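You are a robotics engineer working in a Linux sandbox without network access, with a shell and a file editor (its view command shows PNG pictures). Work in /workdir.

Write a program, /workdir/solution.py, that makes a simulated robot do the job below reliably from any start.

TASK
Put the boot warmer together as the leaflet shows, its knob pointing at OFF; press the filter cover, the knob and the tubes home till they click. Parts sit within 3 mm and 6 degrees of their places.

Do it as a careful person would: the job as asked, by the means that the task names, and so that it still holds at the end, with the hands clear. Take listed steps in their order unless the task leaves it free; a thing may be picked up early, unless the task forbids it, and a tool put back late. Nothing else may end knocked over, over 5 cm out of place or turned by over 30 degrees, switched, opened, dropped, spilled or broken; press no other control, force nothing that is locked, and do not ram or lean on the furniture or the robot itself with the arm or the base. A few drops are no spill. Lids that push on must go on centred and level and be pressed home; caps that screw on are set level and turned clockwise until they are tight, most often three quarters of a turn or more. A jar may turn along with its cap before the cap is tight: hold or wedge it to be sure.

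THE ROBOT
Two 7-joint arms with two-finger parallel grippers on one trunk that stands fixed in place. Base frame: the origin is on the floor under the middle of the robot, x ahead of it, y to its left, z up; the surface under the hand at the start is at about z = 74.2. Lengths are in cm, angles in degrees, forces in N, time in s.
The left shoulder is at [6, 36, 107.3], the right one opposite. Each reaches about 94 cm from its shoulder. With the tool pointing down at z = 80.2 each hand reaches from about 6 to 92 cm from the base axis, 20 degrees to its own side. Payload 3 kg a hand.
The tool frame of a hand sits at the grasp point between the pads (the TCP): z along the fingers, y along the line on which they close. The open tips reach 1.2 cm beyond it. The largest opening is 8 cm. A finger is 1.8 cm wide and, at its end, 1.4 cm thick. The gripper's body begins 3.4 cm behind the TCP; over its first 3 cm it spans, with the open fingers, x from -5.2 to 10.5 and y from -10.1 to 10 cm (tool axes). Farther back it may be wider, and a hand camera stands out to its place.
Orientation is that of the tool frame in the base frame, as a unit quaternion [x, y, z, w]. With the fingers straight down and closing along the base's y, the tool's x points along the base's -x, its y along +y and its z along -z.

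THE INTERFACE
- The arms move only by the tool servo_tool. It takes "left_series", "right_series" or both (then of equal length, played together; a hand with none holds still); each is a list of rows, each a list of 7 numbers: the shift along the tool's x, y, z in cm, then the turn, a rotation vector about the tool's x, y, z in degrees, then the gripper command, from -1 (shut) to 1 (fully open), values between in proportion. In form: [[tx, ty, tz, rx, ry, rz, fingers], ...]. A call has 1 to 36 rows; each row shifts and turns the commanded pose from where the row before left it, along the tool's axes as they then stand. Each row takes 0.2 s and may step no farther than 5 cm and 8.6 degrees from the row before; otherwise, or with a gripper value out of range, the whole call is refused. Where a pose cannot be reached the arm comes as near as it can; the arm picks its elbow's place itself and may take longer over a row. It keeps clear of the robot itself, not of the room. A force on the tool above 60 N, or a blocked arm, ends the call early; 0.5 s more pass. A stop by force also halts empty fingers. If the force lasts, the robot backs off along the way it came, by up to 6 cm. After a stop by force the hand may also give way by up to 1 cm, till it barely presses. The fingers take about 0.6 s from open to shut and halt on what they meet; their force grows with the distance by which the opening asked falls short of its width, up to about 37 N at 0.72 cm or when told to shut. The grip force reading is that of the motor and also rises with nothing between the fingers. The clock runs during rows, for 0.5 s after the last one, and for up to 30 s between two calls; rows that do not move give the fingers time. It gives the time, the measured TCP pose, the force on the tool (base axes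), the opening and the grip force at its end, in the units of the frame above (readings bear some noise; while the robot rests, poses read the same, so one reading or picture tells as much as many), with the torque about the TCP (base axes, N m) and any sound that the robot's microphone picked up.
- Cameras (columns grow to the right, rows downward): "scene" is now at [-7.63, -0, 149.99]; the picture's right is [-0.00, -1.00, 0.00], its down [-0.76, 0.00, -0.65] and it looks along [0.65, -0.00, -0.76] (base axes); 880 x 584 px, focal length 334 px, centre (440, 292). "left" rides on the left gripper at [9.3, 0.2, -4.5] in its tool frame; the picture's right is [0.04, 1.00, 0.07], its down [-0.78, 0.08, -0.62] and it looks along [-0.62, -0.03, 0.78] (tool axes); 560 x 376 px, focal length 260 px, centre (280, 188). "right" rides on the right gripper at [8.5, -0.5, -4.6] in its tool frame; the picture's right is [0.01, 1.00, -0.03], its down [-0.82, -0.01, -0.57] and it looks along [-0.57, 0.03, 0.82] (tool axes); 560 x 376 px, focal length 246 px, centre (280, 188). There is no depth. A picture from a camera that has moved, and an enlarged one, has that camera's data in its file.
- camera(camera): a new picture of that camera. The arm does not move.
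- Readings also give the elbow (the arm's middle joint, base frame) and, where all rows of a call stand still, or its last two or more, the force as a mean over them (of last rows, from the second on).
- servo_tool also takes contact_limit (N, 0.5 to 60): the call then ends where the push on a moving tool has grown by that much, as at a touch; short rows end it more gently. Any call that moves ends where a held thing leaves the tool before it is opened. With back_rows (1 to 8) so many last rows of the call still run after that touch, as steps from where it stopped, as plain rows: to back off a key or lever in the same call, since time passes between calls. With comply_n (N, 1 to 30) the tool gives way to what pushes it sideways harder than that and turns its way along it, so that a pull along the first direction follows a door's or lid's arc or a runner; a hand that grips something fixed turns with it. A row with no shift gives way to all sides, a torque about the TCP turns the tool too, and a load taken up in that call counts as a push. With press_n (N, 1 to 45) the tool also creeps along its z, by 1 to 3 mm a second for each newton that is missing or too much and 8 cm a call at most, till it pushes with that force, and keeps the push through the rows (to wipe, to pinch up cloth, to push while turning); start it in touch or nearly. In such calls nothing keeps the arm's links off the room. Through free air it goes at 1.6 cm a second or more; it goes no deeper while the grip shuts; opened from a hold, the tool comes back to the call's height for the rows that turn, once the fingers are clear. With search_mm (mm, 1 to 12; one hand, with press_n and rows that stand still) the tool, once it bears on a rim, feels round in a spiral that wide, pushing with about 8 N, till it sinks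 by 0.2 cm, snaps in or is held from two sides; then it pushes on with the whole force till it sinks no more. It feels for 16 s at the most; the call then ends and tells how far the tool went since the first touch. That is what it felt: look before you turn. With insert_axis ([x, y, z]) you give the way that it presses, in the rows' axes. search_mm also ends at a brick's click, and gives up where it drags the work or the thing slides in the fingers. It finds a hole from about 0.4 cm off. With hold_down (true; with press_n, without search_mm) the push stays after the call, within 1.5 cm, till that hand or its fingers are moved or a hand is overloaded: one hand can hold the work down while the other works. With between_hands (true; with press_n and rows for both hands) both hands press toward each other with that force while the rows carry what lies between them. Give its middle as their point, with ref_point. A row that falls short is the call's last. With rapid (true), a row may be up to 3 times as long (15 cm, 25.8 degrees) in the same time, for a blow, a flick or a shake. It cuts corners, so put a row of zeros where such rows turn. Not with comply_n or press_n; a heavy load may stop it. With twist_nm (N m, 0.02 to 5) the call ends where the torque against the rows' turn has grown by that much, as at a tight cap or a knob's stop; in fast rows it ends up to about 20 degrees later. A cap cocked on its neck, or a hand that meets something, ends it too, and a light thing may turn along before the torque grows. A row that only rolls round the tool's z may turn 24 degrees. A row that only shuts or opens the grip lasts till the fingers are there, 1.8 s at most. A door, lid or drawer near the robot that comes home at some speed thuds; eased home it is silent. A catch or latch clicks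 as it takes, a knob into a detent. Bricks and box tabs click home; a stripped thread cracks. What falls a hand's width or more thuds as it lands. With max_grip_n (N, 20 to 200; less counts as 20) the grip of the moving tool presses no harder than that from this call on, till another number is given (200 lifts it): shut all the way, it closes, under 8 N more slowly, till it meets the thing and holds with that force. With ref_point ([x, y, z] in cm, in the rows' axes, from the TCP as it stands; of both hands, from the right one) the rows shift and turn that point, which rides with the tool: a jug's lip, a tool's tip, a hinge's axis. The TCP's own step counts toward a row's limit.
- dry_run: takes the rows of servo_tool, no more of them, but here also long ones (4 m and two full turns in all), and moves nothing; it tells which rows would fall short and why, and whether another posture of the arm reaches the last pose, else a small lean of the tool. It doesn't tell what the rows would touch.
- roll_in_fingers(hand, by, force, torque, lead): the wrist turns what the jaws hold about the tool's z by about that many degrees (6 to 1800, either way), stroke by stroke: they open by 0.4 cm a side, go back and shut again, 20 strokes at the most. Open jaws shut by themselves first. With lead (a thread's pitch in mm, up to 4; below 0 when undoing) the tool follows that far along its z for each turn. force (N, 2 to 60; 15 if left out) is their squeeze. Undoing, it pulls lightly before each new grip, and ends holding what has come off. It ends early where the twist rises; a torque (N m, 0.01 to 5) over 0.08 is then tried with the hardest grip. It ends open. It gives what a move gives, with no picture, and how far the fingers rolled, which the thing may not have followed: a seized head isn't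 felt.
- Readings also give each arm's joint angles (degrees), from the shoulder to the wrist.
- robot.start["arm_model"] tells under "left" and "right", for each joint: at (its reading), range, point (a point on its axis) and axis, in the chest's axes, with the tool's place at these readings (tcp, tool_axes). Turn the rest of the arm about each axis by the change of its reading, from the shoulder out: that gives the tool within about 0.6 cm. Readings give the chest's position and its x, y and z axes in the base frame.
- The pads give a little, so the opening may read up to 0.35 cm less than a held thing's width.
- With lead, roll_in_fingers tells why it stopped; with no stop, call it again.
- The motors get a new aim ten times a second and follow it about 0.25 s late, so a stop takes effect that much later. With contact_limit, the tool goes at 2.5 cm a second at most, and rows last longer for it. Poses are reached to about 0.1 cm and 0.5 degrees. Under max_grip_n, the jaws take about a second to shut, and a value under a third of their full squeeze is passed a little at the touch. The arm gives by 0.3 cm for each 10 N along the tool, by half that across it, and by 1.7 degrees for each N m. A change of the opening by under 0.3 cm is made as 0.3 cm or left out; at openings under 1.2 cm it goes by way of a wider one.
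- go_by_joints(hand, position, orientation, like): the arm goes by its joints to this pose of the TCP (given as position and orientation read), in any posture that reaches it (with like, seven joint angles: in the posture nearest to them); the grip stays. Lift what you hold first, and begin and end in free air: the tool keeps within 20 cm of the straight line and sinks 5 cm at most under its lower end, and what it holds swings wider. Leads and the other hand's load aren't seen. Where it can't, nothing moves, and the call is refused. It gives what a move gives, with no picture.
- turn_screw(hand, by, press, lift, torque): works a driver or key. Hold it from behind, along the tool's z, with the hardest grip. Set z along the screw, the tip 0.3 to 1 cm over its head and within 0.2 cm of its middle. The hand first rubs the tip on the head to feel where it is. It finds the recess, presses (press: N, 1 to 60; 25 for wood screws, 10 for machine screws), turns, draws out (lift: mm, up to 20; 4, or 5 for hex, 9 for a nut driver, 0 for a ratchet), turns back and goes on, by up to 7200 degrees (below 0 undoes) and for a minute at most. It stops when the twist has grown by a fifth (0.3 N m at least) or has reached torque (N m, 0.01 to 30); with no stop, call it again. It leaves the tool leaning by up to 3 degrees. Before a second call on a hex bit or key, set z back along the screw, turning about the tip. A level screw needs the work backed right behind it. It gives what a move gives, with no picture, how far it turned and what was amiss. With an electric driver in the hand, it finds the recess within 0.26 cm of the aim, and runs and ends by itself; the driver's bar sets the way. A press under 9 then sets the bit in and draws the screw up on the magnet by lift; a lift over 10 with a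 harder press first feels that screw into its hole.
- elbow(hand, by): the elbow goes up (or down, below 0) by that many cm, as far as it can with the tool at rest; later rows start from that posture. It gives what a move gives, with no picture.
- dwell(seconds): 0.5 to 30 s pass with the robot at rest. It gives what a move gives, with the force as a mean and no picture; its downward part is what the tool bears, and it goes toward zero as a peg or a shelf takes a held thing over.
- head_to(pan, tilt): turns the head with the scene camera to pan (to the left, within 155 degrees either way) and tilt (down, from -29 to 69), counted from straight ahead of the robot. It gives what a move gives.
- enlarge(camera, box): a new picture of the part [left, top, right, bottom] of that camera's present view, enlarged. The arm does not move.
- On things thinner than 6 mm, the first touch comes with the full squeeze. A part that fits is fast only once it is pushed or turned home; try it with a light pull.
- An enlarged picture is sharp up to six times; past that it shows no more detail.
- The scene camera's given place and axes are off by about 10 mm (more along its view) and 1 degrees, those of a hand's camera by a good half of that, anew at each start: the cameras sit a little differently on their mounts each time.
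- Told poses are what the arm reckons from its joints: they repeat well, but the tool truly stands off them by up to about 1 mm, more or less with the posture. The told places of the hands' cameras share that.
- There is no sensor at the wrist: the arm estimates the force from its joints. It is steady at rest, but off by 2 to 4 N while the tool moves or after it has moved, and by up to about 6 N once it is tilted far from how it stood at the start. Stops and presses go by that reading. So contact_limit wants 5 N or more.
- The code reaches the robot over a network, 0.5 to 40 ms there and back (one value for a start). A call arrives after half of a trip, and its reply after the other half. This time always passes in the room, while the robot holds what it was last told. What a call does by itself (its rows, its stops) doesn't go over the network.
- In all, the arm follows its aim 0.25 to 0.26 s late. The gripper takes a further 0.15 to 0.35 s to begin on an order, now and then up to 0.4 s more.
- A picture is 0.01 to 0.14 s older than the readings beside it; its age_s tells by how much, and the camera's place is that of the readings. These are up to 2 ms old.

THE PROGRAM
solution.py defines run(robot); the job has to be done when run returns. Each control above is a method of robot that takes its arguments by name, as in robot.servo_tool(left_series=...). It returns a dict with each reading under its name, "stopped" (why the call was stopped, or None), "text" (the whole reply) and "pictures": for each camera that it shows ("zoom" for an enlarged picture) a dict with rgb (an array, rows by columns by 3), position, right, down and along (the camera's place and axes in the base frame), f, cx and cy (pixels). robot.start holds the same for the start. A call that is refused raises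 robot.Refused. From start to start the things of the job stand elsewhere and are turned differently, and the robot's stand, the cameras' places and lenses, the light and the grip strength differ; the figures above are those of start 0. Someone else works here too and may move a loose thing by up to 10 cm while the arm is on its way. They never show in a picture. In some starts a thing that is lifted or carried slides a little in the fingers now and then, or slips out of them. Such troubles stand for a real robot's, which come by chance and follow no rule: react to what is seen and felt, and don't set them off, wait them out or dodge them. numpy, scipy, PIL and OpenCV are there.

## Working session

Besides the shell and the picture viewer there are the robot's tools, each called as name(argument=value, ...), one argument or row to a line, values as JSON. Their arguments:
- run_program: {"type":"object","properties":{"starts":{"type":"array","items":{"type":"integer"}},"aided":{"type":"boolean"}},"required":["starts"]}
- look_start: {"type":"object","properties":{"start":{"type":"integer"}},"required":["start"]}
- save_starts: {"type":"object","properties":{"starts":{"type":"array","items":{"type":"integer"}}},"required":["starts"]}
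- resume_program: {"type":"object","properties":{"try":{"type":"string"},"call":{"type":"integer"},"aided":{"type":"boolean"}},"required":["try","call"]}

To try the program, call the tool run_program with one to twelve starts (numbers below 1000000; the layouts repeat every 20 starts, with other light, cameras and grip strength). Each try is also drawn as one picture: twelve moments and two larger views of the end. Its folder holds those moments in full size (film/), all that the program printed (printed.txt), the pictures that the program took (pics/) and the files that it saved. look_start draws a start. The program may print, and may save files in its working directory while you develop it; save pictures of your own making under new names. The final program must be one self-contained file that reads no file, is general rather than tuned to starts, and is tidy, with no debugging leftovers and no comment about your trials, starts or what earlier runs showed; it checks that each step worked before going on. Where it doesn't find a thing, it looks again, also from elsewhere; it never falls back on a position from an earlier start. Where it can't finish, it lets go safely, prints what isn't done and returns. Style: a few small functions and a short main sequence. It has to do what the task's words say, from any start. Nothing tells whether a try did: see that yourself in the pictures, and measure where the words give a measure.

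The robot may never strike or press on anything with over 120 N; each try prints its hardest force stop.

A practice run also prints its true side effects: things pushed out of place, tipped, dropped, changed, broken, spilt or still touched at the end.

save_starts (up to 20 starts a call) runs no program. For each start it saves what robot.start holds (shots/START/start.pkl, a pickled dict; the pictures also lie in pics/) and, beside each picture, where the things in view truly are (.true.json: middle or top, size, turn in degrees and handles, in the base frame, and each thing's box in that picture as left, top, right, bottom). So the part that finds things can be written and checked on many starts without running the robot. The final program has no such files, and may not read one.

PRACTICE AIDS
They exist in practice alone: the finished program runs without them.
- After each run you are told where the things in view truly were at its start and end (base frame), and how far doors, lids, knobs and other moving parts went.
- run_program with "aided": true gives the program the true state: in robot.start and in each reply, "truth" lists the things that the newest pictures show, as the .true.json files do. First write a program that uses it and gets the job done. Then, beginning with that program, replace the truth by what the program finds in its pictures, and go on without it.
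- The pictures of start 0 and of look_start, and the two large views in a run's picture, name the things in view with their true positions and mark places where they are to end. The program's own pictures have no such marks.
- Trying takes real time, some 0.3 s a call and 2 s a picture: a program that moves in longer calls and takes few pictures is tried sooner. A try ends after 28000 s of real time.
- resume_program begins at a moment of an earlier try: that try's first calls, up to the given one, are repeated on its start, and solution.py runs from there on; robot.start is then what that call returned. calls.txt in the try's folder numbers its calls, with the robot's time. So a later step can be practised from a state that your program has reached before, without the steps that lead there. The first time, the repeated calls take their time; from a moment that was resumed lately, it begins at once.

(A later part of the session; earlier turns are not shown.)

```bash
cd /workdir && sed -n 1000,1500p solution.py
```

```text
        return next(tubes, self.base)

    def supposing(self, gone=None, *added, filled=()):
        """The bench as it would be without one part, with these others, and with these seats filled."""
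        bench = copy.copy(self)
        bench.parts = [part for part in self.parts if part is not gone]
        bench.parts += [Thing(self.kinds[seat.name], self.seat_pose(seat), seat)
                        for seat in self.open_seats() if seat in filled] + list(added)
        return bench

    @property
    def centre(self):
        """The point of the table under the base."""
        return place_of(self.on_base((0, 0), 0))

    @property
    def middle(self):
        """The point of the table in the middle of where the kit was laid out."""
        return np.r_[(self.layout.min(axis=0) + self.layout.max(axis=0))[:2] / 2, self.centre[2]]

    @property
    def fitted(self):
        return [part for part in self.parts if part.seat]

    def loose(self, *names):
        return [part for part in self.parts if not part.seat and (part.kind.name in names or not names)]

    def is_on_table(self, part):
        return bool(part.foot[2] < self.centre[2] + 0.5)

    def open_seats(self):
        return [seat for seat in SEATS if all(part.seat != seat for part in self.parts)]

    def next_seats(self):
        """The open seats of the leaflet's next step."""
        return [seat for seat in self.open_seats() if seat.name == self.open_seats()[0].name]

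    def progress(self):
        return sum(part.checked for part in self.fitted)

    def missing(self, name):
        held = [arm.load for arm in self.arms if arm.load]
        return sum(seat.name == name for seat in SEATS) - sum(part.kind.name == name for part in self.parts + held)

    def base_bodies(self):
        scale = self.base.kind.scale
        return [Body(self.on_base((0, 0), DECK / 2), np.r_[self.base.kind.size[:2], DECK * scale] / 2, False),
                *[Body(self.on_base(socket, DECK), np.array([2.08, 2.08, SOCKET_TOP - DECK]) * scale, True)
                  for socket in SOCKETS]]

    def bodies(self, *left_out):
        """The things on the table whose shape is known."""
        return self.base_bodies() + self.leaflets + [part.body for part in self.parts if part not in left_out]

    def obstacles(self, *left_out):
        table = Body(shift(*self.centre - 5 * UP), np.array([200, 200, 5]), False)
        return [table, *self.clutter, *self.bodies(*left_out)]

    def note_layout(self):
        """Note where the kit stands. That, and the room in front of the leaflets, is known to be table."""
        self.layout = np.vstack([thing.corners for thing in [self.base] + self.parts])
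        points = [self.layout]
        for leaflet in self.leaflets:
            foot = leaflet.corners[[0, 2]]
            points += [foot, foot.mean(axis=0) - 25 * leaflet.pose[:3, 0]]
        self.footing = cv2.convexHull(np.float32(np.vstack(points)[:, :2]))

    def has_footing(self, point, margin):
        return cv2.pointPolygonTest(self.footing, tuple(map(float, point[:2])), True) > margin

    def unhidden(self, view, pose, *left_out):
        """The view without the things that stand in front of this pose."""
        eye, height = place_of(view.pose), pose[2, 3] - self.centre[2]
        things = [part for part in self.parts if part not in left_out] + self.base_bodies() * bool(height < DECK)
        nearer = [thing for thing in things
                  if norm((place_of(thing.pose) - eye)[:2]) < norm((place_of(pose) - eye)[:2]) - 0.5]
        return view.past(thing.corners for thing in nearer + self.leaflets * bool(height < 2.5))


def least_gaps(bodies, points):
    """For each point, how far it is from the nearest of these bodies."""
    middle = points.reshape(-1, 3).mean(axis=0)
    reach = norm(points - middle).max() + 12
    gaps = [body.gaps(points) for body in bodies if body.gaps(middle) < reach]
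    return np.min([np.full(points.shape[:-1], 12.0)] + gaps, axis=0)


def sight_gap(bodies, camera_pose, point):
    """How closely the camera's line of sight to the point passes these bodies."""
    return least_gaps(bodies, np.linspace(point, place_of(camera_pose), 20)[2:]).min()


# ---------------------------------------------------------------- planning

HOVER, ALOFT = 6.5, 14
Station = namedtuple("Station", "cost arm tool joints")
Target = namedtuple("Target", "goals obstacles hover seat")
Transfer = namedtuple("Transfer", "cost part width pick target")


def robot_bodies(arm):
    """What the arm has to keep clear of on the robot: its own foot and the other arm, parked."""
    shoulder, mirror = arm.kinematics.shoulder, [1, -1, 1]
    return [Body(shift(*shoulder - 25 * UP), np.array([13, 13, 25]), True),
            Body(shift(*shoulder * mirror), np.array([15, 15, 45]), True),
            Body(shift(*place_of(arm.parking) * mirror + 15 * UP), np.array([14, 14, 19]), True)]


def clearances(arm, obstacles, joints, on_tool, offsets=(0,)):
    """For each posture and each sphere on the arm: its least gap to anything while it is shifted by these offsets."""
    middles, radii = arm_spheres(arm.kinematics, joints, on_tool)
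    return np.min([least_gaps(obstacles + robot_bodies(arm), middles + offset) for offset in offsets], axis=0) - radii


def stations(arm, obstacles, tools, opening, ways=(HOVER * UP,)):
    """For each tool pose: what it costs the arm to work there and along these ways from there, and its posture."""
    _, first, back = np.unique(np.round(tools, 2).reshape(-1, 16) + 0.0, axis=0, return_index=True, return_inverse=True)
    goals = np.array(tools)[first]
    joints, reached = arm.kinematics.solve(goals)
    for way in ways:
        reached &= arm.kinematics.solve(shift(*way) @ goals, joints)[1]
    offsets = np.vstack([subdivided([0 * way, way], step=2.5) for way in ways])
    gaps = clearances(arm, obstacles, joints, hand_spheres(opening), offsets)
    lean = np.arccos(np.clip(-goals[:, 2, 2], -1, 1))
    cost = (2 * lean + 3 * lean ** 2 + 0.3 * np.sum(np.maximum(1.5 - gaps, 0) ** 2, axis=1)
            + arm.kinematics.strain(joints) + np.where(reached & (gaps.min(axis=1) > 0.1), 0, np.inf))
    return [Station(cost[k], arm, tool, joints[k]) for tool, k in zip(tools, back.ravel())]


def either_arm(bench, obstacles, tools, opening):
    return (option for arm in bench.arms for option in stations(arm, obstacles, tools, opening))


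def workable(options):
    return sorted((option for option in options if option.cost < np.inf), key=lambda option: option.cost)


def cheapest(options):
    return next(iter(workable(options)), None)


def heading_of(part):
    """The yaw of a lying part's axis, or of an upright part's length."""
    return yaw_of(part.pose if part.upright else part.pose @ turn(y=90))


def grasps(part, cramped):
    """The tool poses that can take the part, under the width that it has between the fingers.
    Those for a cramped place grip higher up and lean in more ways."""
    kind, axes = part.kind, part.pose[:3, :3]
    if part.buckles:
        tops = [part.face_up @ turn(z=yaw) @ shift(0.35, 0, kind.middle[2] + 0.3) for yaw in (0, 180)]
        return {kind.size[1]: [top @ pointing_down(0, pitch) for top in tops for pitch in np.arange(-30, 31, 7.5)]}
    height, middle = kind.half_extent(axes[2]), shift(*place_of(part.pose)) @ turn(z=heading_of(part))
    tips = max(0.35 - height, height - 3.7) if part.upright else max(height * kind.flat - 4, -1.1)
    tips += cramped * (0.8 if kind.name == "cover" else 0.5)
    yaws = range(0, 360, 15 if kind.round and part.upright else 90)
    rolls = (-14, -7, 0, 7, 14) if cramped and not (kind.flat or part.upright) else (0,)
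    found = {}
    for yaw, pitch, roll in itertools.product(yaws, np.arange(-30, 46, 7.5 if cramped else 15), rolls):
        frame = middle @ turn(z=yaw) @ turn(x=roll)
        width, lengthwise = 2 * kind.half_extent(frame[:3, 1] @ axes), round(frame[:3, 0] @ axes[:, 2])
        level = tips + (np.abs(turn(y=pitch)[2, :3]) @ [0.9, 0, 1.2] if part.upright else 1.2)
        to_end = axes[:, 2] * lengthwise * max(kind.middle[2] - 2.2, 0)
        ends = [0] if part.upright or not to_end.any() else [np.sign(pitch)] if abs(pitch) > 15 else [-1, 0, 1]
        if width < OPEN - 1:
            found.setdefault(round(width, 1), []).extend(
                shift(*end * to_end) @ frame @ shift(z=level) @ pointing_down(0, pitch) for end in ends)
    return found


def picks(bench, part, tiers=(False, True)):
    """The part's widths, each with stations from which one arm can take it across that width."""
    for cramped, arm in itertools.product(tiers, bench.arms):
        for width, tools in grasps(part, cramped).items():
            if found := workable(stations(arm, bench.obstacles(part), tools, min(width + SLACK, OPEN))):
                yield width, found


def seat_target(bench, seat):
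    goals = raised(bench.seat_pose(seat), bench.slide(seat)) @ bench.kinds[seat.name].symmetries()
    beneath = [part for part in bench.fitted if part.seat.spot == seat.spot]
    return Target(goals, bench.obstacles(*beneath), bench.depth(seat) + 4.5, seat)


def table_target(bench, part, height=0):
    goals = raised(part.pose, height) @ part.kind.symmetries(pointer_counts=tilt_of(part.pose) < 10)
    return Target(goals, bench.obstacles(), HOVER, None)


def placings(arm, holds, width, target):
    """For each way to hold a part, the best station that brings it to the target, or None."""
    tools = target.goals @ inverse(np.array(holds))[:, None]
    owners, columns = np.nonzero(tools[..., 2, 2] < 0.1)
    if not len(owners):
        return [None] * len(holds)
    found = stations(arm, target.obstacles, tools[owners, columns], width + RELEASE, (target.hover * UP,))
    return [cheapest(found[k] for k in np.flatnonzero(owners == owner)) for owner in range(len(holds))]


def pinches_blind(bench, part, pick):
    """Whether the part needs a pinch, which has to be watched, and the base is in the way of the hand's camera."""
    return part.buckles and sight_gap(bench.base_bodies(), pick.tool @ pick.arm.camera.mount, part.foot) < 0.5


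def transfer(bench, part, targets):
    """The best way to bring the part to one of the targets, or None. After setbacks, other ways get a chance."""
    options, chance = [], np.random.default_rng(bench.setbacks)
    for cramped in (False, True):
        for (width, found), target in itertools.product(picks(bench, part, [cramped]), targets):
            ends = placings(found[0].arm, [inverse(pick.tool) @ part.pose for pick in found], width, target)
            extras = 5 * cramped + 5 * max(bench.setbacks - 1, 0) * chance.random(len(found))
            extras += [3 * pinches_blind(bench, part, pick) for pick in found]
            options += [Transfer(pick.cost + end.cost + extra, part, width, pick, target)
                        for pick, end, extra in zip(found, ends, extras) if end]
        if options and cheapest(options).cost < 12:
            break
    return cheapest(options)


def route(arm, obstacles, joints):
    """The postures along the lowest way to these joint angles that keeps clear of the obstacles."""
    on_tool = hand_spheres(arm.width)
    if arm.load:
        on_tool = np.vstack([on_tool, np.insert(apply(arm.hold, arm.load.kind.inner_points), 3, 0.5, axis=1)])
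    lifted = []
    for end in (arm.joints, joints):
        pose = arm.kinematics.forward(end)[0]
        back = unit((arm.kinematics.shoulder - place_of(pose)) * [1, 1, 0])
        lifts = [shift(*up * UP + inward * back) @ pose for up, inward in ((6, 0), (13, 0), (22, 0), (14, 9), (28, 14))]
        lifted.append([end, *arm.kinematics.solve(lifts, end)[0]])
    options = []
    for i, j in sorted(itertools.product(range(6), repeat=2), key=sum):
        path = subdivided([arm.joints, lifted[0][i], lifted[1][j], joints], [2, 2, 1.5, 1.5, 1, 1, 1], 6)
        gaps = clearances(arm, obstacles, path, on_tool).min(axis=1)
        gone = np.cumsum(np.r_[0, norm(np.diff(path, axis=0))])
        wanted = np.minimum(np.minimum(gaps[0] + 0.05 * gone, gaps[-1] + 0.05 * (gone[-1] - gone)) - 0.3, 3)
        options.append(((gaps - wanted).min(), path))
        if options[-1][0] > 0:
            break
    return best_of(options)[1]


def travel(station, obstacles, height=0):
    """Bring the arm to the station, or to this height above it, in a posture in which it can work there."""
    arm, goal = station.arm, raised(station.tool, height)
    (joints, joints_aloft), _ = arm.kinematics.solve([goal, raised(goal, ALOFT)], station.joints)
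    path = route(arm, obstacles, joints)
    if arm.follow([*arm.kinematics.forward(path[1:-1])[0], goal]):
        raise Trouble(f"the {arm.hand} arm was stopped on its way")
    working, reached = arm.kinematics.solve([station.tool], arm.joints)
    if not (arm.is_at(goal, 3) and reached[0] and clearances(arm, obstacles, working, np.zeros((0, 4))).min() > -1):
        arm.follow([raised(arm.pose, ALOFT)])
        arm.go_by_joints(joints_aloft)
    arm.move(goal)


def park(arm, obstacles):
    """Take the arm up and aside, out of the scene camera's view, elbow and all."""
    if not arm.is_at(arm.parking, 1):
        (joints,), _ = arm.kinematics.solve([arm.parking])
        travel(Station(0, arm, arm.parking, joints), obstacles)
        if np.abs(arm.joints - joints).max() > 30:
            attempt(arm.go_by_joints, joints)


def go_to(bench, station, height=0, opening=None, obstacles=None):
    """Park the other arm, set the fingers and travel to the station."""
    obstacles = obstacles or bench.obstacles()
    for arm in bench.arms:
        if arm is not station.arm:
            park(arm, obstacles)
    if opening:
        station.arm.opening = min(opening, OPEN)
    travel(station, obstacles, height)


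def viewpoints(arm, obstacles, point, ranges, asides=(0,)):
    """The stations from which the arm's camera has the point at these ranges, so far aside in its picture."""
    tools = []
    for yaw, pitch, away, aside in itertools.product(range(0, 360, 30), (-25, 0, 35), ranges, asides):
        sight = apply(arm.camera.mount, away * unit(np.array([aside, -0.1, 1])))
        tools.append(shift(*point) @ pointing_down(yaw, pitch) @ shift(*-sight))
    return workable(stations(arm, obstacles, tools, OPEN, ways=(-2 * UP,)))


# ---------------------------------------------------------------- looking round

WORK_RADIUS, TALLEST_PART, FINGERTIPS = 45, 17, 1.2
TRUNK = Body(np.eye(4), np.array([19, 25, 150]), False)


def ball(centre, radius):
    return centre + radius * unit(np.array(list(itertools.product((-1, 0, 1), repeat=3))))


def slab(point, height):
    """A body that covers the whole table up to this height above the point."""
    return Body(shift(*point), np.array([200, 200, height]), False)


def work_area(centre):
    """The table about the centre, with more of it to the left, where it runs on and other things stand."""
    return ball(centre + [0, 7, 0], np.array([30, 53, 0]))


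def see_leaflets(bench, view):
    """Note the leaflets as boards that lean back from their foot lines."""
    bench.leaflets = []
    view = view.past(thing.corners for thing in [bench.base] + bench.parts)
    while len(bench.leaflets) < 3 and (ends := foot_line(view, bench.centre)) is not None:
        x, y, _ = ends[1] - ends[0]
        foot = shift(*ends.mean(axis=0)) @ turn(z=np.degrees(np.arctan2(-x, y)))
        half = np.array([12, max(np.hypot(x, y) / 2 + 1, 20), 15.5])
        bench.leaflets.append(Body(foot @ turn(y=18) @ shift(half[0], 0, half[2]), half, False))
        view = view.past([bench.leaflets[-1].grown(2).corners])


def see_clutter(bench, view):
    view = view.past(thing.corners for thing in [bench.base] + bench.parts + bench.leaflets)
    bench.clutter = [Body(shift(*middle), np.array([radius, radius, 2 + radius]), True)
                     for middle, radius in clutter_discs(view, bench.middle)]


def finds(bench, kind, rests, settle, view, centre, radius):
    """Such parts, resting like this at the centre's height, where nothing else takes up the room, with their scores."""
    taken = bench.bodies() + [leaflet.grown([0, 20, 0]) for leaflet in bench.leaflets] + [TRUNK]
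    view = kind.clearest(view)
    unexplained = view.past(part.corners for part in bench.loose())
    rough = guesses(kind, rests[kind.name], view, centre, radius, taken)
    for pose in likeliest(kind, rough, 24 if kind.name == "tube" else 10):
        clear_view = bench.unhidden(unexplained, pose)
        score, pose = settle(kind, pose, clear_view)
        score *= min(1, share_shown(kind, pose, clear_view) / (0.6 if rests is RESTS else 1))
        score *= 0.8 ** sum(other.kind is kind and distance(other.pose, pose) < 2 for other in bench.refuted)
        if kind.name == "tube":
            score *= np.interp(share_bluer(kind, pose, clear_view), (0.45, 0.75), (0.7, 1))
        borne = centre[2] < bench.centre[2] + 1 or bench.base.body.grown(10 * UP).gaps(place_of(pose)) < 0
        if borne and np.percentile(least_gaps(bench.bodies(), apply(pose, kind.inner_points)), 20) > 0:
            yield score, Thing(kind, pose)


def add_parts(bench, view, areas, leaning=False):
    """Search these areas, each a centre and a radius, for the parts that are not accounted for:
    the easiest to see and the usual rests first."""
    tiers = [(RESTS, settled), (ODD_RESTS, settled)] + leaning * [(RESTS, askew), (ODD_RESTS, askew)]
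    for tier, name in itertools.product(tiers, ("cover", "cup", "nozzle", "knob", "tube", "felt")):
        kind = bench.kinds[name]
        while bench.missing(name):
            score, part = best_of(find for area in areas for find in finds(bench, kind, *tier, view, *area))
            if score < ENOUGH[name]:
                break
            bench.parts.append(part)


def still_there(bench, part, view):
    """Whether the loose part is neither seen to be gone nor just the double of a fitted one that has been moved."""
    kind, view = part.kind, bench.unhidden(part.kind.clearest(view), part.pose, part)
    if part.stale or any(twin.kind is kind and twin.body.gaps(place_of(part.pose)) < 0 for twin in bench.fitted):
        return False
    return (share_shown(kind, part.pose, view) < 0.6
            or support(kind, refined(kind, part.pose, view, reaches=(0.4, 0.3, 0.2)), view) > LIKELY)


def bring_camera(bench, point, merit):
    """Bring the camera of a free hand to where it has the point in view and its pose has the most merit.
    Tell which camera that is, or None."""
    obstacles = bench.obstacles() + [slab(bench.centre, TALLEST_PART)]
    station = cheapest(option._replace(cost=option.cost - merit(option.tool @ arm.camera.mount))
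                       for arm in bench.arms if not arm.load for option in viewpoints(arm, obstacles, point, (34, 45)))
    if station:
        go_to(bench, station, obstacles=obstacles)
    return station and station.arm.camera


def seen_in_seat(bench, seat, camera):
    """The support for a part in or on this seat, its pose, and the share of the seat that this camera sees."""
    kind, goal = bench.kinds[seat.name], bench.seat_pose(seat)
    hiding = {"tube": bench.base_bodies()[1:], "cup": [bench.carrier(seat)]}.get(seat.name, [])
    view = camera.look(Thing(kind, goal).body.grown(3).corners)
    view = bench.unhidden(view, goal).past(thing.corners for thing in hiding)
    score, pose = best_of(settled(kind, raised(goal, height), view, FROM_AFAR) for height in (0, 0.7, 1.5, 2.3))
    return score, pose, share_shown(kind, goal, view)


def sighted(bench, seat):
    """The support for a part in or on this seat, and its pose. A hand looks too if the scene camera cannot see it."""
    def clear_sight(camera_pose):
        others = [part.body for part in bench.parts if not part.seat or part.seat.spot != seat.spot]
        return 3 * min(sight_gap(others, camera_pose, point), 5) + 5 * camera_pose[2, 2]

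    point, found = place_of(bench.seat_pose(seat)), seen_in_seat(bench, seat, bench.scene)
    score, _, shown = found
    if shown < (0.5 if score < SURE else 0.2) and (camera := bring_camera(bench, point, clear_sight)):
        found = seen_in_seat(bench, seat, camera)
        park(camera.arm, bench.obstacles())
    return found[:2]


def track_base(bench, view):
    """Follow the base, in case it has been moved."""
    score, motion = bench.base_motion(view)
    if score < 0.75:
        rough = followed([bench.base] + bench.fitted, view, 13, range(-40, 41, 5))
        score, motion = best_of([(score, motion), bench.base_motion(view, rough)])
    if score < SURE:
        raise Trouble("the base is not to be seen")
    if norm(apply(motion, bench.base.corners) - bench.base.corners).max() > 0.15:
        bench.move_base(motion)
        bench.move_base(bench.base_motion(bench.scene.look(bench.base.corners))[1])


def look_round(bench):
    """Clear the scene camera's view and bring what is known of the table up to date."""
    for arm in bench.arms:
        park(arm, bench.obstacles())
    view = bench.scene.look(work_area(bench.middle))
    track_base(bench, view)
    bench.parts = bench.fitted + [part for part in bench.loose() if still_there(bench, part, view)]
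    for seat in bench.next_seats():
        if bench.missing(seat.name) and sighted(bench, seat)[0] > SURE:
            bench.parts.append(Thing(bench.kinds[seat.name], bench.seat_pose(seat), seat))
    if not bench.fitted:
        see_leaflets(bench, view)
    add_parts(bench, view, [(bench.middle, WORK_RADIUS)])
    if not bench.fitted:
        see_leaflets(bench, view)
    see_clutter(bench, view)


def look_down(bench, point):
    """Search for missing parts about this point, with a hand's camera that looks down on it."""
    areas = [(np.r_[point[:2], bench.centre[2]], 33)]
    if point[2] > bench.centre[2] + 1:
        areas += [(place_of(bench.on_base((0, 0), height)), 12) for height in (DECK, SOCKET_TOP)]
    if camera := bring_camera(bench, point, lambda camera_pose: -30 * camera_pose[2, 2]):
        add_parts(bench, camera.look(ball(point, 22)), areas, leaning=bench.setbacks > 1)


def look_from_above(bench, *names):
    """Search on the base and round it for such parts as the scene camera does not show."""
    for offset in (UP * DECK * bench.base.kind.scale, (8, 16, 0), (8, -16, 0), (-15, 22, 0), (-15, -22, 0), (5, 40, 0)):
        if any(map(bench.missing, names)):
            look_down(bench, bench.centre + offset)


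def base_views(bench, arm, count=5):
    """Pictures of the base that the arm's camera takes from stations as unlike each other as can be."""
    middle, outline = place_of(bench.base.pose), bench.base.body.grown([3, 3, 0]).corners
    obstacles = [slab(bench.centre, TALLEST_PART), *[leaflet.grown(4) for leaflet in bench.leaflets]]
    options = viewpoints(arm, obstacles, middle, (27, 38, 52), (-0.55, 0, 0.55))
    options = options[:max(20, len(options) * 2 // 3)]
    tools = [option.tool for option in options]
    traits = np.array([np.r_[tool[:3, 0], tool[:3, 2], apply(inverse(tool), middle) / 25] for tool in tools])
    chosen = [0]
    while len(chosen) < count:
        chosen.append(norm(traits[:, None] - traits[chosen]).min(axis=1).argmax())
    pictures = []
    for station in sorted((options[k] for k in chosen), key=lambda option: option.joints[6]):
        if attempt(go_to, bench, station, obstacles=obstacles):
            pictures.append(arm.camera.picture(outline))
    if len(pictures) < 3:
        raise Trouble(f"the {arm.hand} camera got too few views of the base")
    park(arm, obstacles)
    table = square(bench.centre, 20, 1)
    arm.camera.table_tone = np.median([View(picture).past([outline]).tone_at(table) for picture in pictures], axis=0)
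    return [View(picture, table_tone=arm.camera.table_tone) for picture in pictures]


def calibrate(bench, pose, views, deck_height=None):
    """Settle the base's pose in these views, the kit's size and the cameras' corrections."""
    base = bench.base.kind
    middle_height = deck_height and deck_height - DECK * base.scale + base.middle[2]
    score, pose, scale, corrections = calibration(base, pose, views, middle_height)
    if score < LIKELY:
        raise Trouble("the pictures of the base do not agree")
    bench.set_base(pose, scale)
    for camera in [bench.scene] + [arm.camera for arm in bench.arms]:
        camera.correction = corrections[camera.name]


def touched_deck_height(bench):
    """The height of the base's top by a light touch, or None if no hand got there or the base was moved meanwhile."""
    spot = bench.on_base((0, 1), DECK)
    tools = [raised(spot, FINGERTIPS + 0.5) @ pointing_down(yaw) for yaw in range(0, 360, 15)]
    station = cheapest(either_arm(bench, bench.obstacles(), tools, NARROW))
    if not station:
        return None
    arm = station.arm
    go_to(bench, station, HOVER, NARROW)
    arm.feel(raised(station.tool, 0.7), step=0.5, force=8)
    touched = arm.feel(raised(station.tool, -1.7), step=0.15)
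    height = arm.pose[2, 3] - FINGERTIPS
    arm.move(raised(station.tool, HOVER))
    look_round(bench)
    unmoved = distance(spot, bench.on_base((0, 1), DECK)) < 0.5
    return height if touched and unmoved and abs(height - spot[2, 3]) < 0.8 else None


def get_bearings(bench):
    """Find the base, calibrate the cameras on it, and find the parts."""
```

```bash
cd /workdir && sed -n 1500,2034p solution.py
```

```text
    """Find the base, calibrate the cameras on it, and find the parts."""
    centre = np.array([60, 0, ROUGH_TABLE_HEIGHT])
    for arm in bench.arms:
        park(arm, [slab(centre, TALLEST_PART)])
    picture = bench.scene.picture(work_area(centre))
    bench.scene.table_tone = View(picture).tone_at(square(centre + [5, 15, 0], 20, 1))
    view = View(picture, table_tone=bench.scene.table_tone)
    score, pose, scale = find_base(view, centre, WORK_RADIUS, USUAL_SCALE * np.array([0.93, 1, 1.07]))
    if score < LIKELY:
        raise Trouble("the base is not to be seen")
    bench.set_base(pose, scale)
    see_leaflets(bench, view)
    views = [(arm.hand, view) for arm in bench.arms for view in base_views(bench, arm)]
    views.append(("scene", View(bench.scene.picture(bench.base.corners), table_tone=bench.scene.table_tone)))
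    calibrate(bench, pose, views)
    pose = bench.base.pose
    bench.note_layout()
    look_round(bench)
    bench.note_layout()
    calibrate(bench, pose, views, touched_deck_height(bench) or touched_deck_height(bench))
    look_round(bench)
    look_from_above(bench, *bench.kinds)
    bench.note_layout()
    look_round(bench)


# ---------------------------------------------------------------- handling parts

SLID, SWUNG, ARCHED = (0.2, 0.2, 0.1, 0.1, 0.2, 0.2), (0.5, 0.2, 0.5, 0.5, 3, 0.5), (0.03, 0.15, 0.5, 5, 0.5, 2)
IN_PLACE = (0.5, 0.5, 0.03, 0.1, 0.1, 2)


def seen_closely(bench, part, view):
    """The support for the part at or near its place in a close view, and its pose."""
    kind, before = part.kind, part.pose
    spread = ON_TABLE if bench.is_on_table(part) else ADRIFT
    others = likeliest(kind, guesses(kind, RESTS[kind.name] + ODD_RESTS[kind.name], view, part.foot, 4), 4)
    found = [settled(kind, pose, view, spread) for pose in [before] + others]
    score, pose = best_of((score - 0.1 * (abs(tilt_of(pose) - tilt_of(before)) > 45), pose) for score, pose in found)
    if (leaning := askew(kind, pose, view))[0] > max(score + 0.12, ENOUGH[kind.name]):
        score, pose = leaning
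    return found[0] if found[0][0] > score - 0.03 else (score, nearest_alike(kind, pose, before))


def look_closely(bench, arm, part):
    """Measure the part from right above it, and tell the shift from where it was thought to be.
    A view that leaves out one of its ends does not tell how far along its axis it lies."""
    kind, before = part.kind, part.pose
    view = bench.unhidden(kind.clearest(arm.camera.look(part.body.grown(2.5).corners)), before, part)
    score, pose = seen_closely(bench, part, view)
    cut_off, abreast = share_shown(kind, pose, view) < 0.9, pose @ shift(z=(inverse(pose) @ before)[2, 3])
    if cut_off and support(kind, abreast, view) > score - 0.25:
        pose = abreast
    if score > LIKELY and distance(before, pose) < 2 and norm(turn_between(before, pose)) < 10:
        part.pose = pose
        return pose @ inverse(before)
    bench.refuted.append(copy.copy(part))
    if score <= LIKELY:
        part.stale = True
    elif cut_off:
        bench.parts.remove(part)
        look_down(bench, Thing(kind, pose).foot)
    else:
        part.pose = pose
    raise Trouble(f"the {kind.name} does not lie as it was seen")


def squared(kind, hold):
    """The hold once the shutting fingers have centred the part and squared it to their pads."""
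    across = hold[1, :3]
    face = unit(across * [1, 1, 0]) if kind.round and abs(across[2]) < 0.7 else across.round()
    return shift(y=-hold[1, 3]) @ hold @ turn(*np.degrees(np.cross(face, across)))


def clasp(arm, part, width):
    arm.grip(0, max_grip_n=200 if part.kind.name in CLICKING else 20)
    if abs(arm.width - width) > 0.8:
        raise Trouble(f"the fingers missed the {part.kind.name}")
    arm.load, arm.hold = part, squared(part.kind, inverse(arm.pose) @ part.pose)


def squeeze_lightly(arm, width):
    """Shut the fingers to just under this width; tell whether what is between them gave."""
    squeeze = 0.16
    for _ in range(4):
        arm.grip(width + 0.25, max_grip_n=200)
        arm.grip(width - squeeze, rows=6)
        give = width - arm.width
        if 0.11 < give < 0.27 or give < squeeze - 0.14:
            break
        squeeze += 0.04 * (give < squeeze)
    return give > 0.06


def pinch(arm, felt, width):
    """Lift the felt a little in a pinch so light that it only arches, and see that it hangs level.
    On its back it does not give until it is lifted, and then it sags, so it is taken lower down."""
    arches = squeeze_lightly(arm, width)
    if not arches:
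        arm.grip(width + 0.5)
        arm.feel(shift(*(1 - felt.kind.size[2]) * felt.face_up[:3, 2]) @ arm.pose, step=0.15)
        squeeze_lightly(arm, width)
    start = arm.pose
    hold = inverse(start) @ felt.face_up @ shift(z=0.4 if arches else -0.55)
    arm.load, arm.hold = felt, squared(felt.kind, hold)
    arm.follow([raised(start, 1.3)], step=0.4)
    try:
        measure_hold(arm, arm.camera.look(felt.body.grown(2).corners))
    except Trouble:
        arm.follow([start], step=0.4)
        raise


def pick(bench, plan):
    arm, part = plan.pick.arm, plan.part
    go_to(bench, plan.pick, HOVER, opening=plan.width + SLACK)
    tool = look_closely(bench, arm, part) @ plan.pick.tool
    try:
        arm.move(raised(tool, HOVER - 1))
        if arm.feel(tool, step=0.5, force=8) and not arm.is_at(tool, 0.3):
            raise Trouble(f"the hand met something over the {part.kind.name}")
        (pinch if part.buckles else clasp)(arm, part, plan.width)
        bench.parts.remove(part)
    except Trouble:
        arm.load, part.stale = None, True
        bench.refuted += [part] * (arm.width < 1)
        arm.grip(max(plan.width + SLACK, arm.width + RELEASE))
        raise
    finally:
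        arm.move(raised(tool, HOVER))


def firm_hold(kind, hold, view):
    """How a part sits in the shut fingers, in which it may have slid, swung or rolled: the support and the hold."""
    slips = [shift(x, 0, z) for x in (-0.8, 0, 0.8) for z in (-0.6, 0, 0.8)]
    slips += [turn(y=angle) for angle in (-20, -10, 10, 20)]
    kept = refined(kind, hold, view, SLID)
    others = [refined(kind, slip @ hold, view, SWUNG) for slip in slips]
    found = [(edge_support(kind, other, view) - 0.1 - 0.05 * distance(other, hold), other) for other in others]
    score, hold = best_of([(edge_support(kind, kept, view), kept)] + found)
    rolled, marked = aimed(kind, hold, view) if kind.name == "knob" else (hold, False)
    return score, rolled if marked and norm(turn_between(hold, rolled)) > 3.5 else hold


def light_hold(felt, hold, view):
    """The same for the pinched felt, by its flat end. How far it has ridden up is left out, unless that is too far."""
    end, up = felt.end(hold[0, 0]), hold[:3, 2] * -np.sign(hold[2, 2])
    others = [refined(end, shift(*rise * up) @ hold, view, ARCHED, (0.4, 0.3, 0.2, 0.1))
              for rise in np.arange(-1.6, 1.7, 0.4)]
    score, seen = best_of((edge_support(end, other, view) - 0.05 * distance(other, shift(*up / 2) @ hold), other)
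                          for other in others)
    rise = (place_of(seen) - place_of(hold)) @ up
    level = -0.6 < rise < 1.2 and norm(turn_between(hold, seen)) < 8
    pale = view.sample(view.project(apply(seen, felt.inner_points)), view.coloured((-2, 2), COLOURS["felt"][1])).mean()
    return score * level * (pale > 0.75), shift(*-rise * up) @ seen


def measure_hold(arm, view):
    measure = light_hold if arm.load.buckles else firm_hold
    score, hold = measure(arm.load.kind, arm.hold, view.at(inverse(arm.pose) @ view.pose))
    if score < LIKELY:
        raise Trouble(f"the {arm.load.kind.name} does not sit well in the fingers")
    arm.hold = hold


def seat_in_view(bench, seat, view):
    """The seat's pose as a hand's view shows it, or None."""
    carrier, found = bench.carrier(seat), []
    if share_shown(carrier.kind, carrier.pose, view) < 0.2:
        return None
    for rough in (np.eye(4), followed([carrier], view, 1.5)):
        if carrier is bench.base:
            found.append(bench.base_motion(view, rough, IN_PLACE))
        else:
            pose = refined(carrier.kind, rough @ carrier.pose, view, IN_PLACE)
            found.append((edge_support(carrier.kind, pose, view), pose @ inverse(carrier.pose)))
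    score, motion = best_of(found)
    return motion @ bench.seat_pose(seat) if score > SURE else None


def nearest_alike(kind, goal, pose):
    """Of the poses in which the part sits as in the goal, the one that is turned least from this pose."""
    return min(goal @ kind.symmetries(), key=lambda alike: norm(turn_between(pose, alike)))


def aim(bench, arm, seat, trusting):
    """Bring the held part over the seat and measure both in one picture. The tool's pose for letting go,
    or None if the seat does not show and its known place is not to be trusted."""
    kind, target = arm.load.kind, seat_target(bench, seat)
    rim = ball(place_of(bench.on_base(seat.spot, seat.rim)), 4)
    carry(bench, arm, target)
    for _ in range(3):
        held = Thing(kind, arm.pose @ arm.hold)
        view = arm.camera.look(np.vstack([held.body.grown(1).corners, rim]))
        measure_hold(arm, view)
        held.pose = arm.pose @ arm.hold
        goal = seat_in_view(bench, seat, view.past([held.corners]))
        if goal is None:
            goal = seat_in_view(bench, seat, arm.camera.look(bench.carrier(seat).corners).past([held.corners]))
        if goal is None and not trusting:
            return None
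        goal = raised(bench.seat_pose(seat) if goal is None else goal, bench.slide(seat))
        tool = nearest_alike(kind, goal, held.pose) @ inverse(arm.hold)
        if arm.is_at(raised(tool, target.hover), 0.7):
            break
        arm.move(raised(tool, target.hover))
    return tool


def lower_into(bench, arm, seat, tool):
    """Feel the part down into its seat, searching round if it comes to stand on the rim.
    The knob cannot be turned once it has clicked, so it is not pressed before its pointer is checked."""
    def way_left():
        return arm.pose[2, 3] - tool[2, 3]

    depth = bench.depth(seat)
    arm.move(raised(tool, depth + 1.3))
    touched = arm.feel(raised(tool, -0.1), step=0.25)
    on_rim = touched and way_left() > 0.58 * depth and seat.name != "felt"
    if on_rim:
        arm.press(10, search_mm=4)
        on_rim = way_left() > depth - 0.2
    if not on_rim and seat.name in ("cover", "tube"):
        arm.press(20, comply_n=7)
    if on_rim or way_left() > max(0.58 * depth, 1.1):
        raise Trouble(f"the {seat.name} does not go in")


def press_home(bench, part):
    """Press on the part's top with the fingertips, harder and harder, till it clicks."""
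    clicks, opening, obstacles = bench.link.clicks, CLICKING[part.kind.name], bench.obstacles(part)
    top = raised(part.pose, part.kind.middle[2] + FINGERTIPS)
    tools = [top @ pointing_down(yaw, pitch) for yaw in range(0, 360, 15) for pitch in (-20, 0, 20)]
    station = cheapest(either_arm(bench, obstacles, tools, opening))
    part.presses += 1
    if not station:
        raise Trouble(f"no hand gets onto the {part.kind.name} to press it")
    arm = station.arm
    go_to(bench, station, 3.5, opening)
    if arm.feel(raised(station.tool, -0.5)):
        for force in (30, 45):
            if bench.link.clicks == clicks:
                arm.press(force, comply_n=7)
        if bench.link.clicks == clicks:
            arm.move(raised(station.tool, 1.5))
            arm.feel(raised(station.tool, -2.5), step=0.12, force=50)
    part.clicked = bench.link.clicks > clicks
    arm.move(raised(station.tool, HOVER))


def check(bench, part):
    """Look whether a part that was let go sits in its seat, and press it home if it has yet to click."""
    name, (score, pose) = part.kind.name, sighted(bench, part.seat)
    skew = norm(turn_between(part.pose, pose)[:3 if len(part.kind.symmetries()) < 5 else 2])
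    sits = score > LIKELY and skew < 5 and distance(pose, part.pose) < (0.6 if name in ("felt", "cover") else 0.95)
    if not sits and not part.clicked:
        part.seat, part.pose, part.stale = None, pose, score < LIKELY
        raise Trouble(f"the {name} does not sit right")
    if name in CLICKING and not part.clicked and part.presses < 3:
        press_home(bench, part)
        return
    part.checked = True
    if not sits:
        bench.doubts.append(f"the {name} clicked, but does not look as if it sat right")
    elif name in CLICKING and not part.clicked:
        bench.doubts.append(f"the {name} sits in its place, but was not heard to click")


def carry(bench, arm, target):
    """Bring the held part over the target."""
    station = placings(arm, [arm.hold], arm.width, target)[0]
    if not station:
        raise Trouble(f"the {arm.load.kind.name} cannot be brought to its place as it is held")
    go_to(bench, station, target.hover)
    return station


def fit(bench, arm, seat):
    """Put the held part into this seat. If the hand's camera does not show the seat, look round for the base first."""
    kind, clicks = arm.load.kind, bench.link.clicks
    tool = aim(bench, arm, seat, trusting=False)
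    if tool is None:
        look_round(bench)
        tool = aim(bench, arm, seat, trusting=True)
    hover = seat_target(bench, seat).hover
    if not attempt(lower_into, bench, arm, seat, tool) and arm.load:
        arm.move(raised(tool, hover))
        raise Trouble(f"the {seat.name} has to be taken anew")
    part = Thing(kind, bench.seat_pose(seat), seat)
    part.clicked = bench.link.clicks > clicks
    bench.parts.append(part)
    if arm.load:
        arm.let_go()
    arm.move(raised(arm.pose, hover))


def set_down(bench, arm, target):
    part, tool = arm.load, carry(bench, arm, target).tool
    underside = apply(tool @ arm.hold, part.kind.corners)[:, 2].min()
    arm.feel(raised(tool, bench.centre[2] - underside - 0.3), step=0.4)
    part.pose = arm.pose @ arm.hold
    part.pose = part.kind.resting(part.pose, np.r_[place_of(part.pose)[:2], bench.centre[2]])
    arm.let_go()
    bench.parts.append(part)
    arm.move(raised(tool, target.hover))


def push(bench, plan):
    """Push the part from its side, or bear lightly on it and roll it if the fingertips come down on its top."""
    arm = plan.start.arm
    go_to(bench, plan.start, HOVER, plan.opening)
    start = look_closely(bench, arm, plan.part) @ plan.start.tool
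    first = raised(arm.pose, -0.3) if arm.feel(start) else start
    blocked = not arm.is_at(start, 1.1) or arm.follow([first, shift(*plan.way) @ first], step=0.3, contact_limit=20)
    arm.move(raised(arm.pose, HOVER))
    plan.part.stale = True
    if blocked:
        raise Trouble(f"the hand met something as it pushed the {plan.part.kind.name}")


# ---------------------------------------------------------------- making way

NEAR, PATIENCE = 25, 4
Push = namedtuple("Push", "cost part opening start way")


def fitting(bench, parts, seats):
    """The best transfer of one of these parts to one of these seats, or None."""
    targets = [seat_target(bench, seat) for seat in seats]
    return cheapest(plan for part in parts if (plan := transfer(bench, part, targets)))


def fits_in_its_turn(bench, part):
    """Whether the part can be brought to its seat with room to spare, once the parts before it are fitted."""
    seats = [seat for seat in bench.open_seats() if seat.name == part.kind.name]
    for seat in seats:
        later = bench.supposing(filled=set(SEATS[:SEATS.index(seats[-1]) + 1]) - {seat})
        wary = later.supposing()
        wary.clutter = bench.clutter + [body.grown(1.2) for body in bench.leaflets + [t.body for t in later.fitted]]
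        if not any(picks(wary, part)) or not (part.kind.name == "nozzle" or fitting(later, [part], [seat])):
            return False
    return True


def free_spots(bench, part, count=8):
    """The most open places of the table."""
    spots = np.array([spot for spot in square(bench.centre, WORK_RADIUS, 2) if bench.has_footing(spot, 2.5)])
    room = least_gaps(bench.clutter + bench.bodies(part), spots + UP) - 0.05 * norm(spots - bench.centre)
    for _ in range(count):
        if room.max() > 2:
            yield spots[room.argmax()]
            room[norm(spots - spots[room.argmax()]) < 8] = 0


def resting_places(bench, part):
    """The part as it could be set down elsewhere. An overturned one is leant so that it tips onto its next face."""
    kind = part.kind
    tipping = [(turn(*axis * (100 if part.upright else 38)), 360) for axis in np.eye(3)[:2 - kind.round]]
    rests = tipping if part.overturned else RESTS[kind.name]
    for spot, (rest, period) in itertools.product(free_spots(bench, part), rests):
        for yaw in range(0, 360 if kind.name == "knob" else max(period, 1), 45):
            moved = Thing(kind, kind.resting(turn(z=yaw) @ rest, spot))
            if least_gaps(bench.clutter + bench.bodies(part), moved.corners).min() > 1.5:
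                yield moved


def removal(bench, part, wanted):
    """A transfer of the part to a spot from which it can be fitted, out of the wanted part's way, or None."""
    for moved in resting_places(bench, part) if any(picks(bench, part)) else []:
        out_of_the_way = part is wanted or distance(moved.pose, wanted.pose) > NEAR
        plan = out_of_the_way and transfer(bench, part, [table_target(bench.supposing(part), moved)])
        if plan and (part.overturned or fits_in_its_turn(bench.supposing(part, moved), moved)):
            return plan
    return None


def pushes_from(bench, part, starts, opening, direction):
    """The pushes in this direction, ever longer, that can begin at one of these stations."""
    others, corners = bench.clutter + bench.bodies(part), part.corners[::5]
    room = min(0.3, least_gaps(others, corners).min() - 0.1)
    for way in np.outer([3, 4.5, 7, 11, 16, 21], direction):
        swept = corners + subdivided([0 * way, way], step=2)[1:, None]
        if least_gaps(others, swept).min() < room or not bench.has_footing(place_of(part.pose) + way, 0.3):
            break
        starts, ways = workable(starts), (way, way + HOVER * UP)
        starts = [option for arm in bench.arms if (tools := [start.tool for start in starts if start.arm is arm])
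                  for option in stations(arm, bench.obstacles(part), tools, opening, ways)]
        if start := cheapest(starts):
            yield Push(start.cost + norm(way) / 3, part, opening, start, way)


def pushes(bench, part, slant=0):
    """The ways to push a part along or across its length, or at this slant to that, with the fingertips."""
    heading = heading_of(part) + slant
    along, across, _ = axes = turn(z=heading)[:3, :3].T
    half_length, half_width, half_height = (part.kind.half_extent(axis @ part.pose[:3, :3]) for axis in axes)
    opening = float(np.clip(half_length - 1.5, NARROW, OPEN))
    sides = (along, half_length + opening / 2 + 2.8, [0]), (across, half_width + 1.4, [-opening / 2, 0, opening / 2])
    for sign, (axis, reach, offsets) in itertools.product((1, -1), sides):
        behind = place_of(part.pose) - sign * axis * reach
        tools = [shift(*behind + offset * along + level * UP) @ pointing_down(heading + yaw, pitch)
                 for offset, level, yaw, pitch
                 in itertools.product(offsets, (0.8, half_height + 0.2), (90, 270), range(-24, 25, 6))]
        yield from pushes_from(bench, part, either_arm(bench, bench.obstacles(), tools, opening), opening, sign * axis)


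def strokes(bench, part):
    """The ways to roll a lying round part, by a short stroke of a fingertip over its top."""
    axis, (radius, _, half_length) = part.pose[:3, 2], part.kind.size / 2
    leans = [pointing_down(yaw, pitch) @ turn(x=roll)
             for yaw, pitch, roll in itertools.product(range(0, 360, 15), range(-45, 61, 15), (-20, 0, 20))]
    on_tip = [lean @ shift(*np.sign(lean[2, :3].round(2)) * [0.8, NARROW / 2 + 1.2, FINGERTIPS]) for lean in leans]
    for across in np.outer([1, -1], unit(np.cross(axis, UP))):
        top = place_of(part.pose) + (radius - 0.8) * UP - 0.5 * across
        tools = [shift(*top + share * half_length * axis) @ lean for share in (-0.75, 0, 0.75) for lean in on_tip]
        starts = either_arm(bench, bench.obstacles(part), tools, NARROW)
        yield from itertools.islice(pushes_from(bench, part, starts, NARROW, across), 2)


def after_push(bench, plan):
    """The bench and the part as they would be after this push."""
    moved = Thing(plan.part.kind, shift(*plan.way - 0.6 * unit(plan.way)) @ plan.part.pose)
    return bench.supposing(plan.part, moved), moved


def freeing_push(bench, part):
    """The first of one or two pushes after which the part can be taken, or None."""
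    firsts = workable(pushes(bench, part)) if np.ptp(part.corners[:, 2]) < 5 else []
    singles = ((plan, after_push(bench, plan)) for plan in firsts)
    pairs = ((plan, after_push(state[0], then)) for plan in firsts for state in [after_push(bench, plan)]
             for then in pushes(*state) if abs(unit(then.way) @ unit(plan.way)) < 0.5)
    if any(picks(bench, part)):
        return next((plan for plan, state in singles if fits_in_its_turn(*state)), None)
    return next((plan for plan, state in itertools.chain(singles, pairs) if any(picks(*state))), None)


def jostle(bench, part):
    """A push into the open, so that the part comes to lie otherwise: flat, if it stands on edge. Or None."""
    def merit(plan):
        room = least_gaps(bench.clutter + bench.bodies(part), part.corners[::5] + plan.way).min()
        return min(room, 5 if part.kind.flat else 10) + 20 * abs(unit(plan.way) @ part.pose[:3, 2])

    if part.kind.flat:
        plans = [plan for slant in (0, 30, 60) for plan in pushes(bench, part, slant)]
    else:
        plans = [] if part.upright else strokes(bench, part)
    return cheapest(plan._replace(cost=plan.cost - merit(plan)) for plan in plans)


def remedies(bench, wanted):
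    """Plans, or None for each that cannot be made, that bring this part nearer to being taken: the best first."""
    near = sorted((part for part in bench.loose() if 0 < distance(part.pose, wanted.pose) < NEAR),
                  key=lambda part: distance(part.pose, wanted.pose))
    if bench.setbacks >= PATIENCE or (wanted.kind.name == "felt" and not wanted.upright):
        yield jostle(bench, wanted)
    yield removal(bench, wanted, wanted)
    yield from (removal(bench, part, wanted) for part in near if any(picks(bench.supposing(part), wanted)))
    yield freeing_push(bench, wanted)
    yield from (removal(bench, part, wanted) for part in near)
    if bench.setbacks and not any(picks(bench, wanted)):
        yield jostle(bench, wanted)


def make_way(bench, parts):
    """Move one thing so that one of these parts can be brought to its seat, or else have another look at them."""
    plan = next((plan for part in parts for plan in remedies(bench, part) if plan), None)
    if isinstance(plan, Push):
        push(bench, plan)
    elif plan:
        pick(bench, plan)
        set_down(bench, plan.pick.arm, plan.target)
    else:
        bench.parts = [part for part in bench.parts if part not in parts]
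        look_from_above(bench, *{part.kind.name for part in parts})
        raise Trouble(f"no way was found to take the {parts[0].kind.name}")


# ---------------------------------------------------------------- the job

ROUNDS = 20


def next_move(bench, foresee):
    """Check the part that was fitted last, or fit the leaflet's next one, or do one thing that this needs first."""
    if unchecked := [part for part in bench.fitted if not part.checked]:
        return check(bench, unchecked[0])
    seats = bench.next_seats()
    name = seats[0].name
    look_from_above(bench, *bench.kinds)
    if not bench.loose(name):
        bench.refuted.clear()
        raise Trouble(f"no {name} is to be seen")
    if foresee and name == "tube" and len(seats) == 2:
        if shut_in := [part for part in bench.loose() if not fits_in_its_turn(bench, part)]:
            return make_way(bench, shut_in)
    plan = fitting(bench, bench.loose(name), seats)
    if not plan or bench.setbacks == PATIENCE + 1:
        return make_way(bench, bench.loose(name))
    pick(bench, plan)
    return fit(bench, plan.pick.arm, plan.target.seat)


def empty_hands(bench):
    """Set down whatever a hand still holds: where it lay, or else on a free spot of the table."""
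    for arm in bench.arms:
        if part := arm.load:
            places = [part] * bench.is_on_table(part) + list(resting_places(bench, part))
            targets = (table_target(bench, place, height) for height in (0, 1, 3) for place in places)
            if target := next((target for target in targets if placings(arm, [arm.hold], arm.width, target)[0]), None):
                set_down(bench, arm, target)


def fit_next(bench):
    """Tell whether one more part could be fitted."""
    before = bench.progress()
    for round_ in range(ROUNDS):
        went_well = attempt(next_move, bench, round_ < ROUNDS // 2)
        bench.setbacks = 0 if went_well else bench.setbacks + 1
        if bench.progress() > before:
            return True
        attempt(empty_hands, bench)
        attempt(look_round, bench)
    return False


def run(robot):
    bench = Bench(robot)
    if not any(attempt(get_bearings, bench) for _ in range(3)):
        print("Not done: the base could not be located, so nothing was fitted.")
        return
    while bench.progress() < len(SEATS) and fit_next(bench):
        pass
    done = [part.seat for part in bench.fitted if part.checked]
    faults = bench.doubts + [f"a {seat.name} is not fitted" for seat in SEATS if seat not in done]
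    print(f"Not done: {'; '.join(faults)}." if faults else "The boot warmer is put together.")
```

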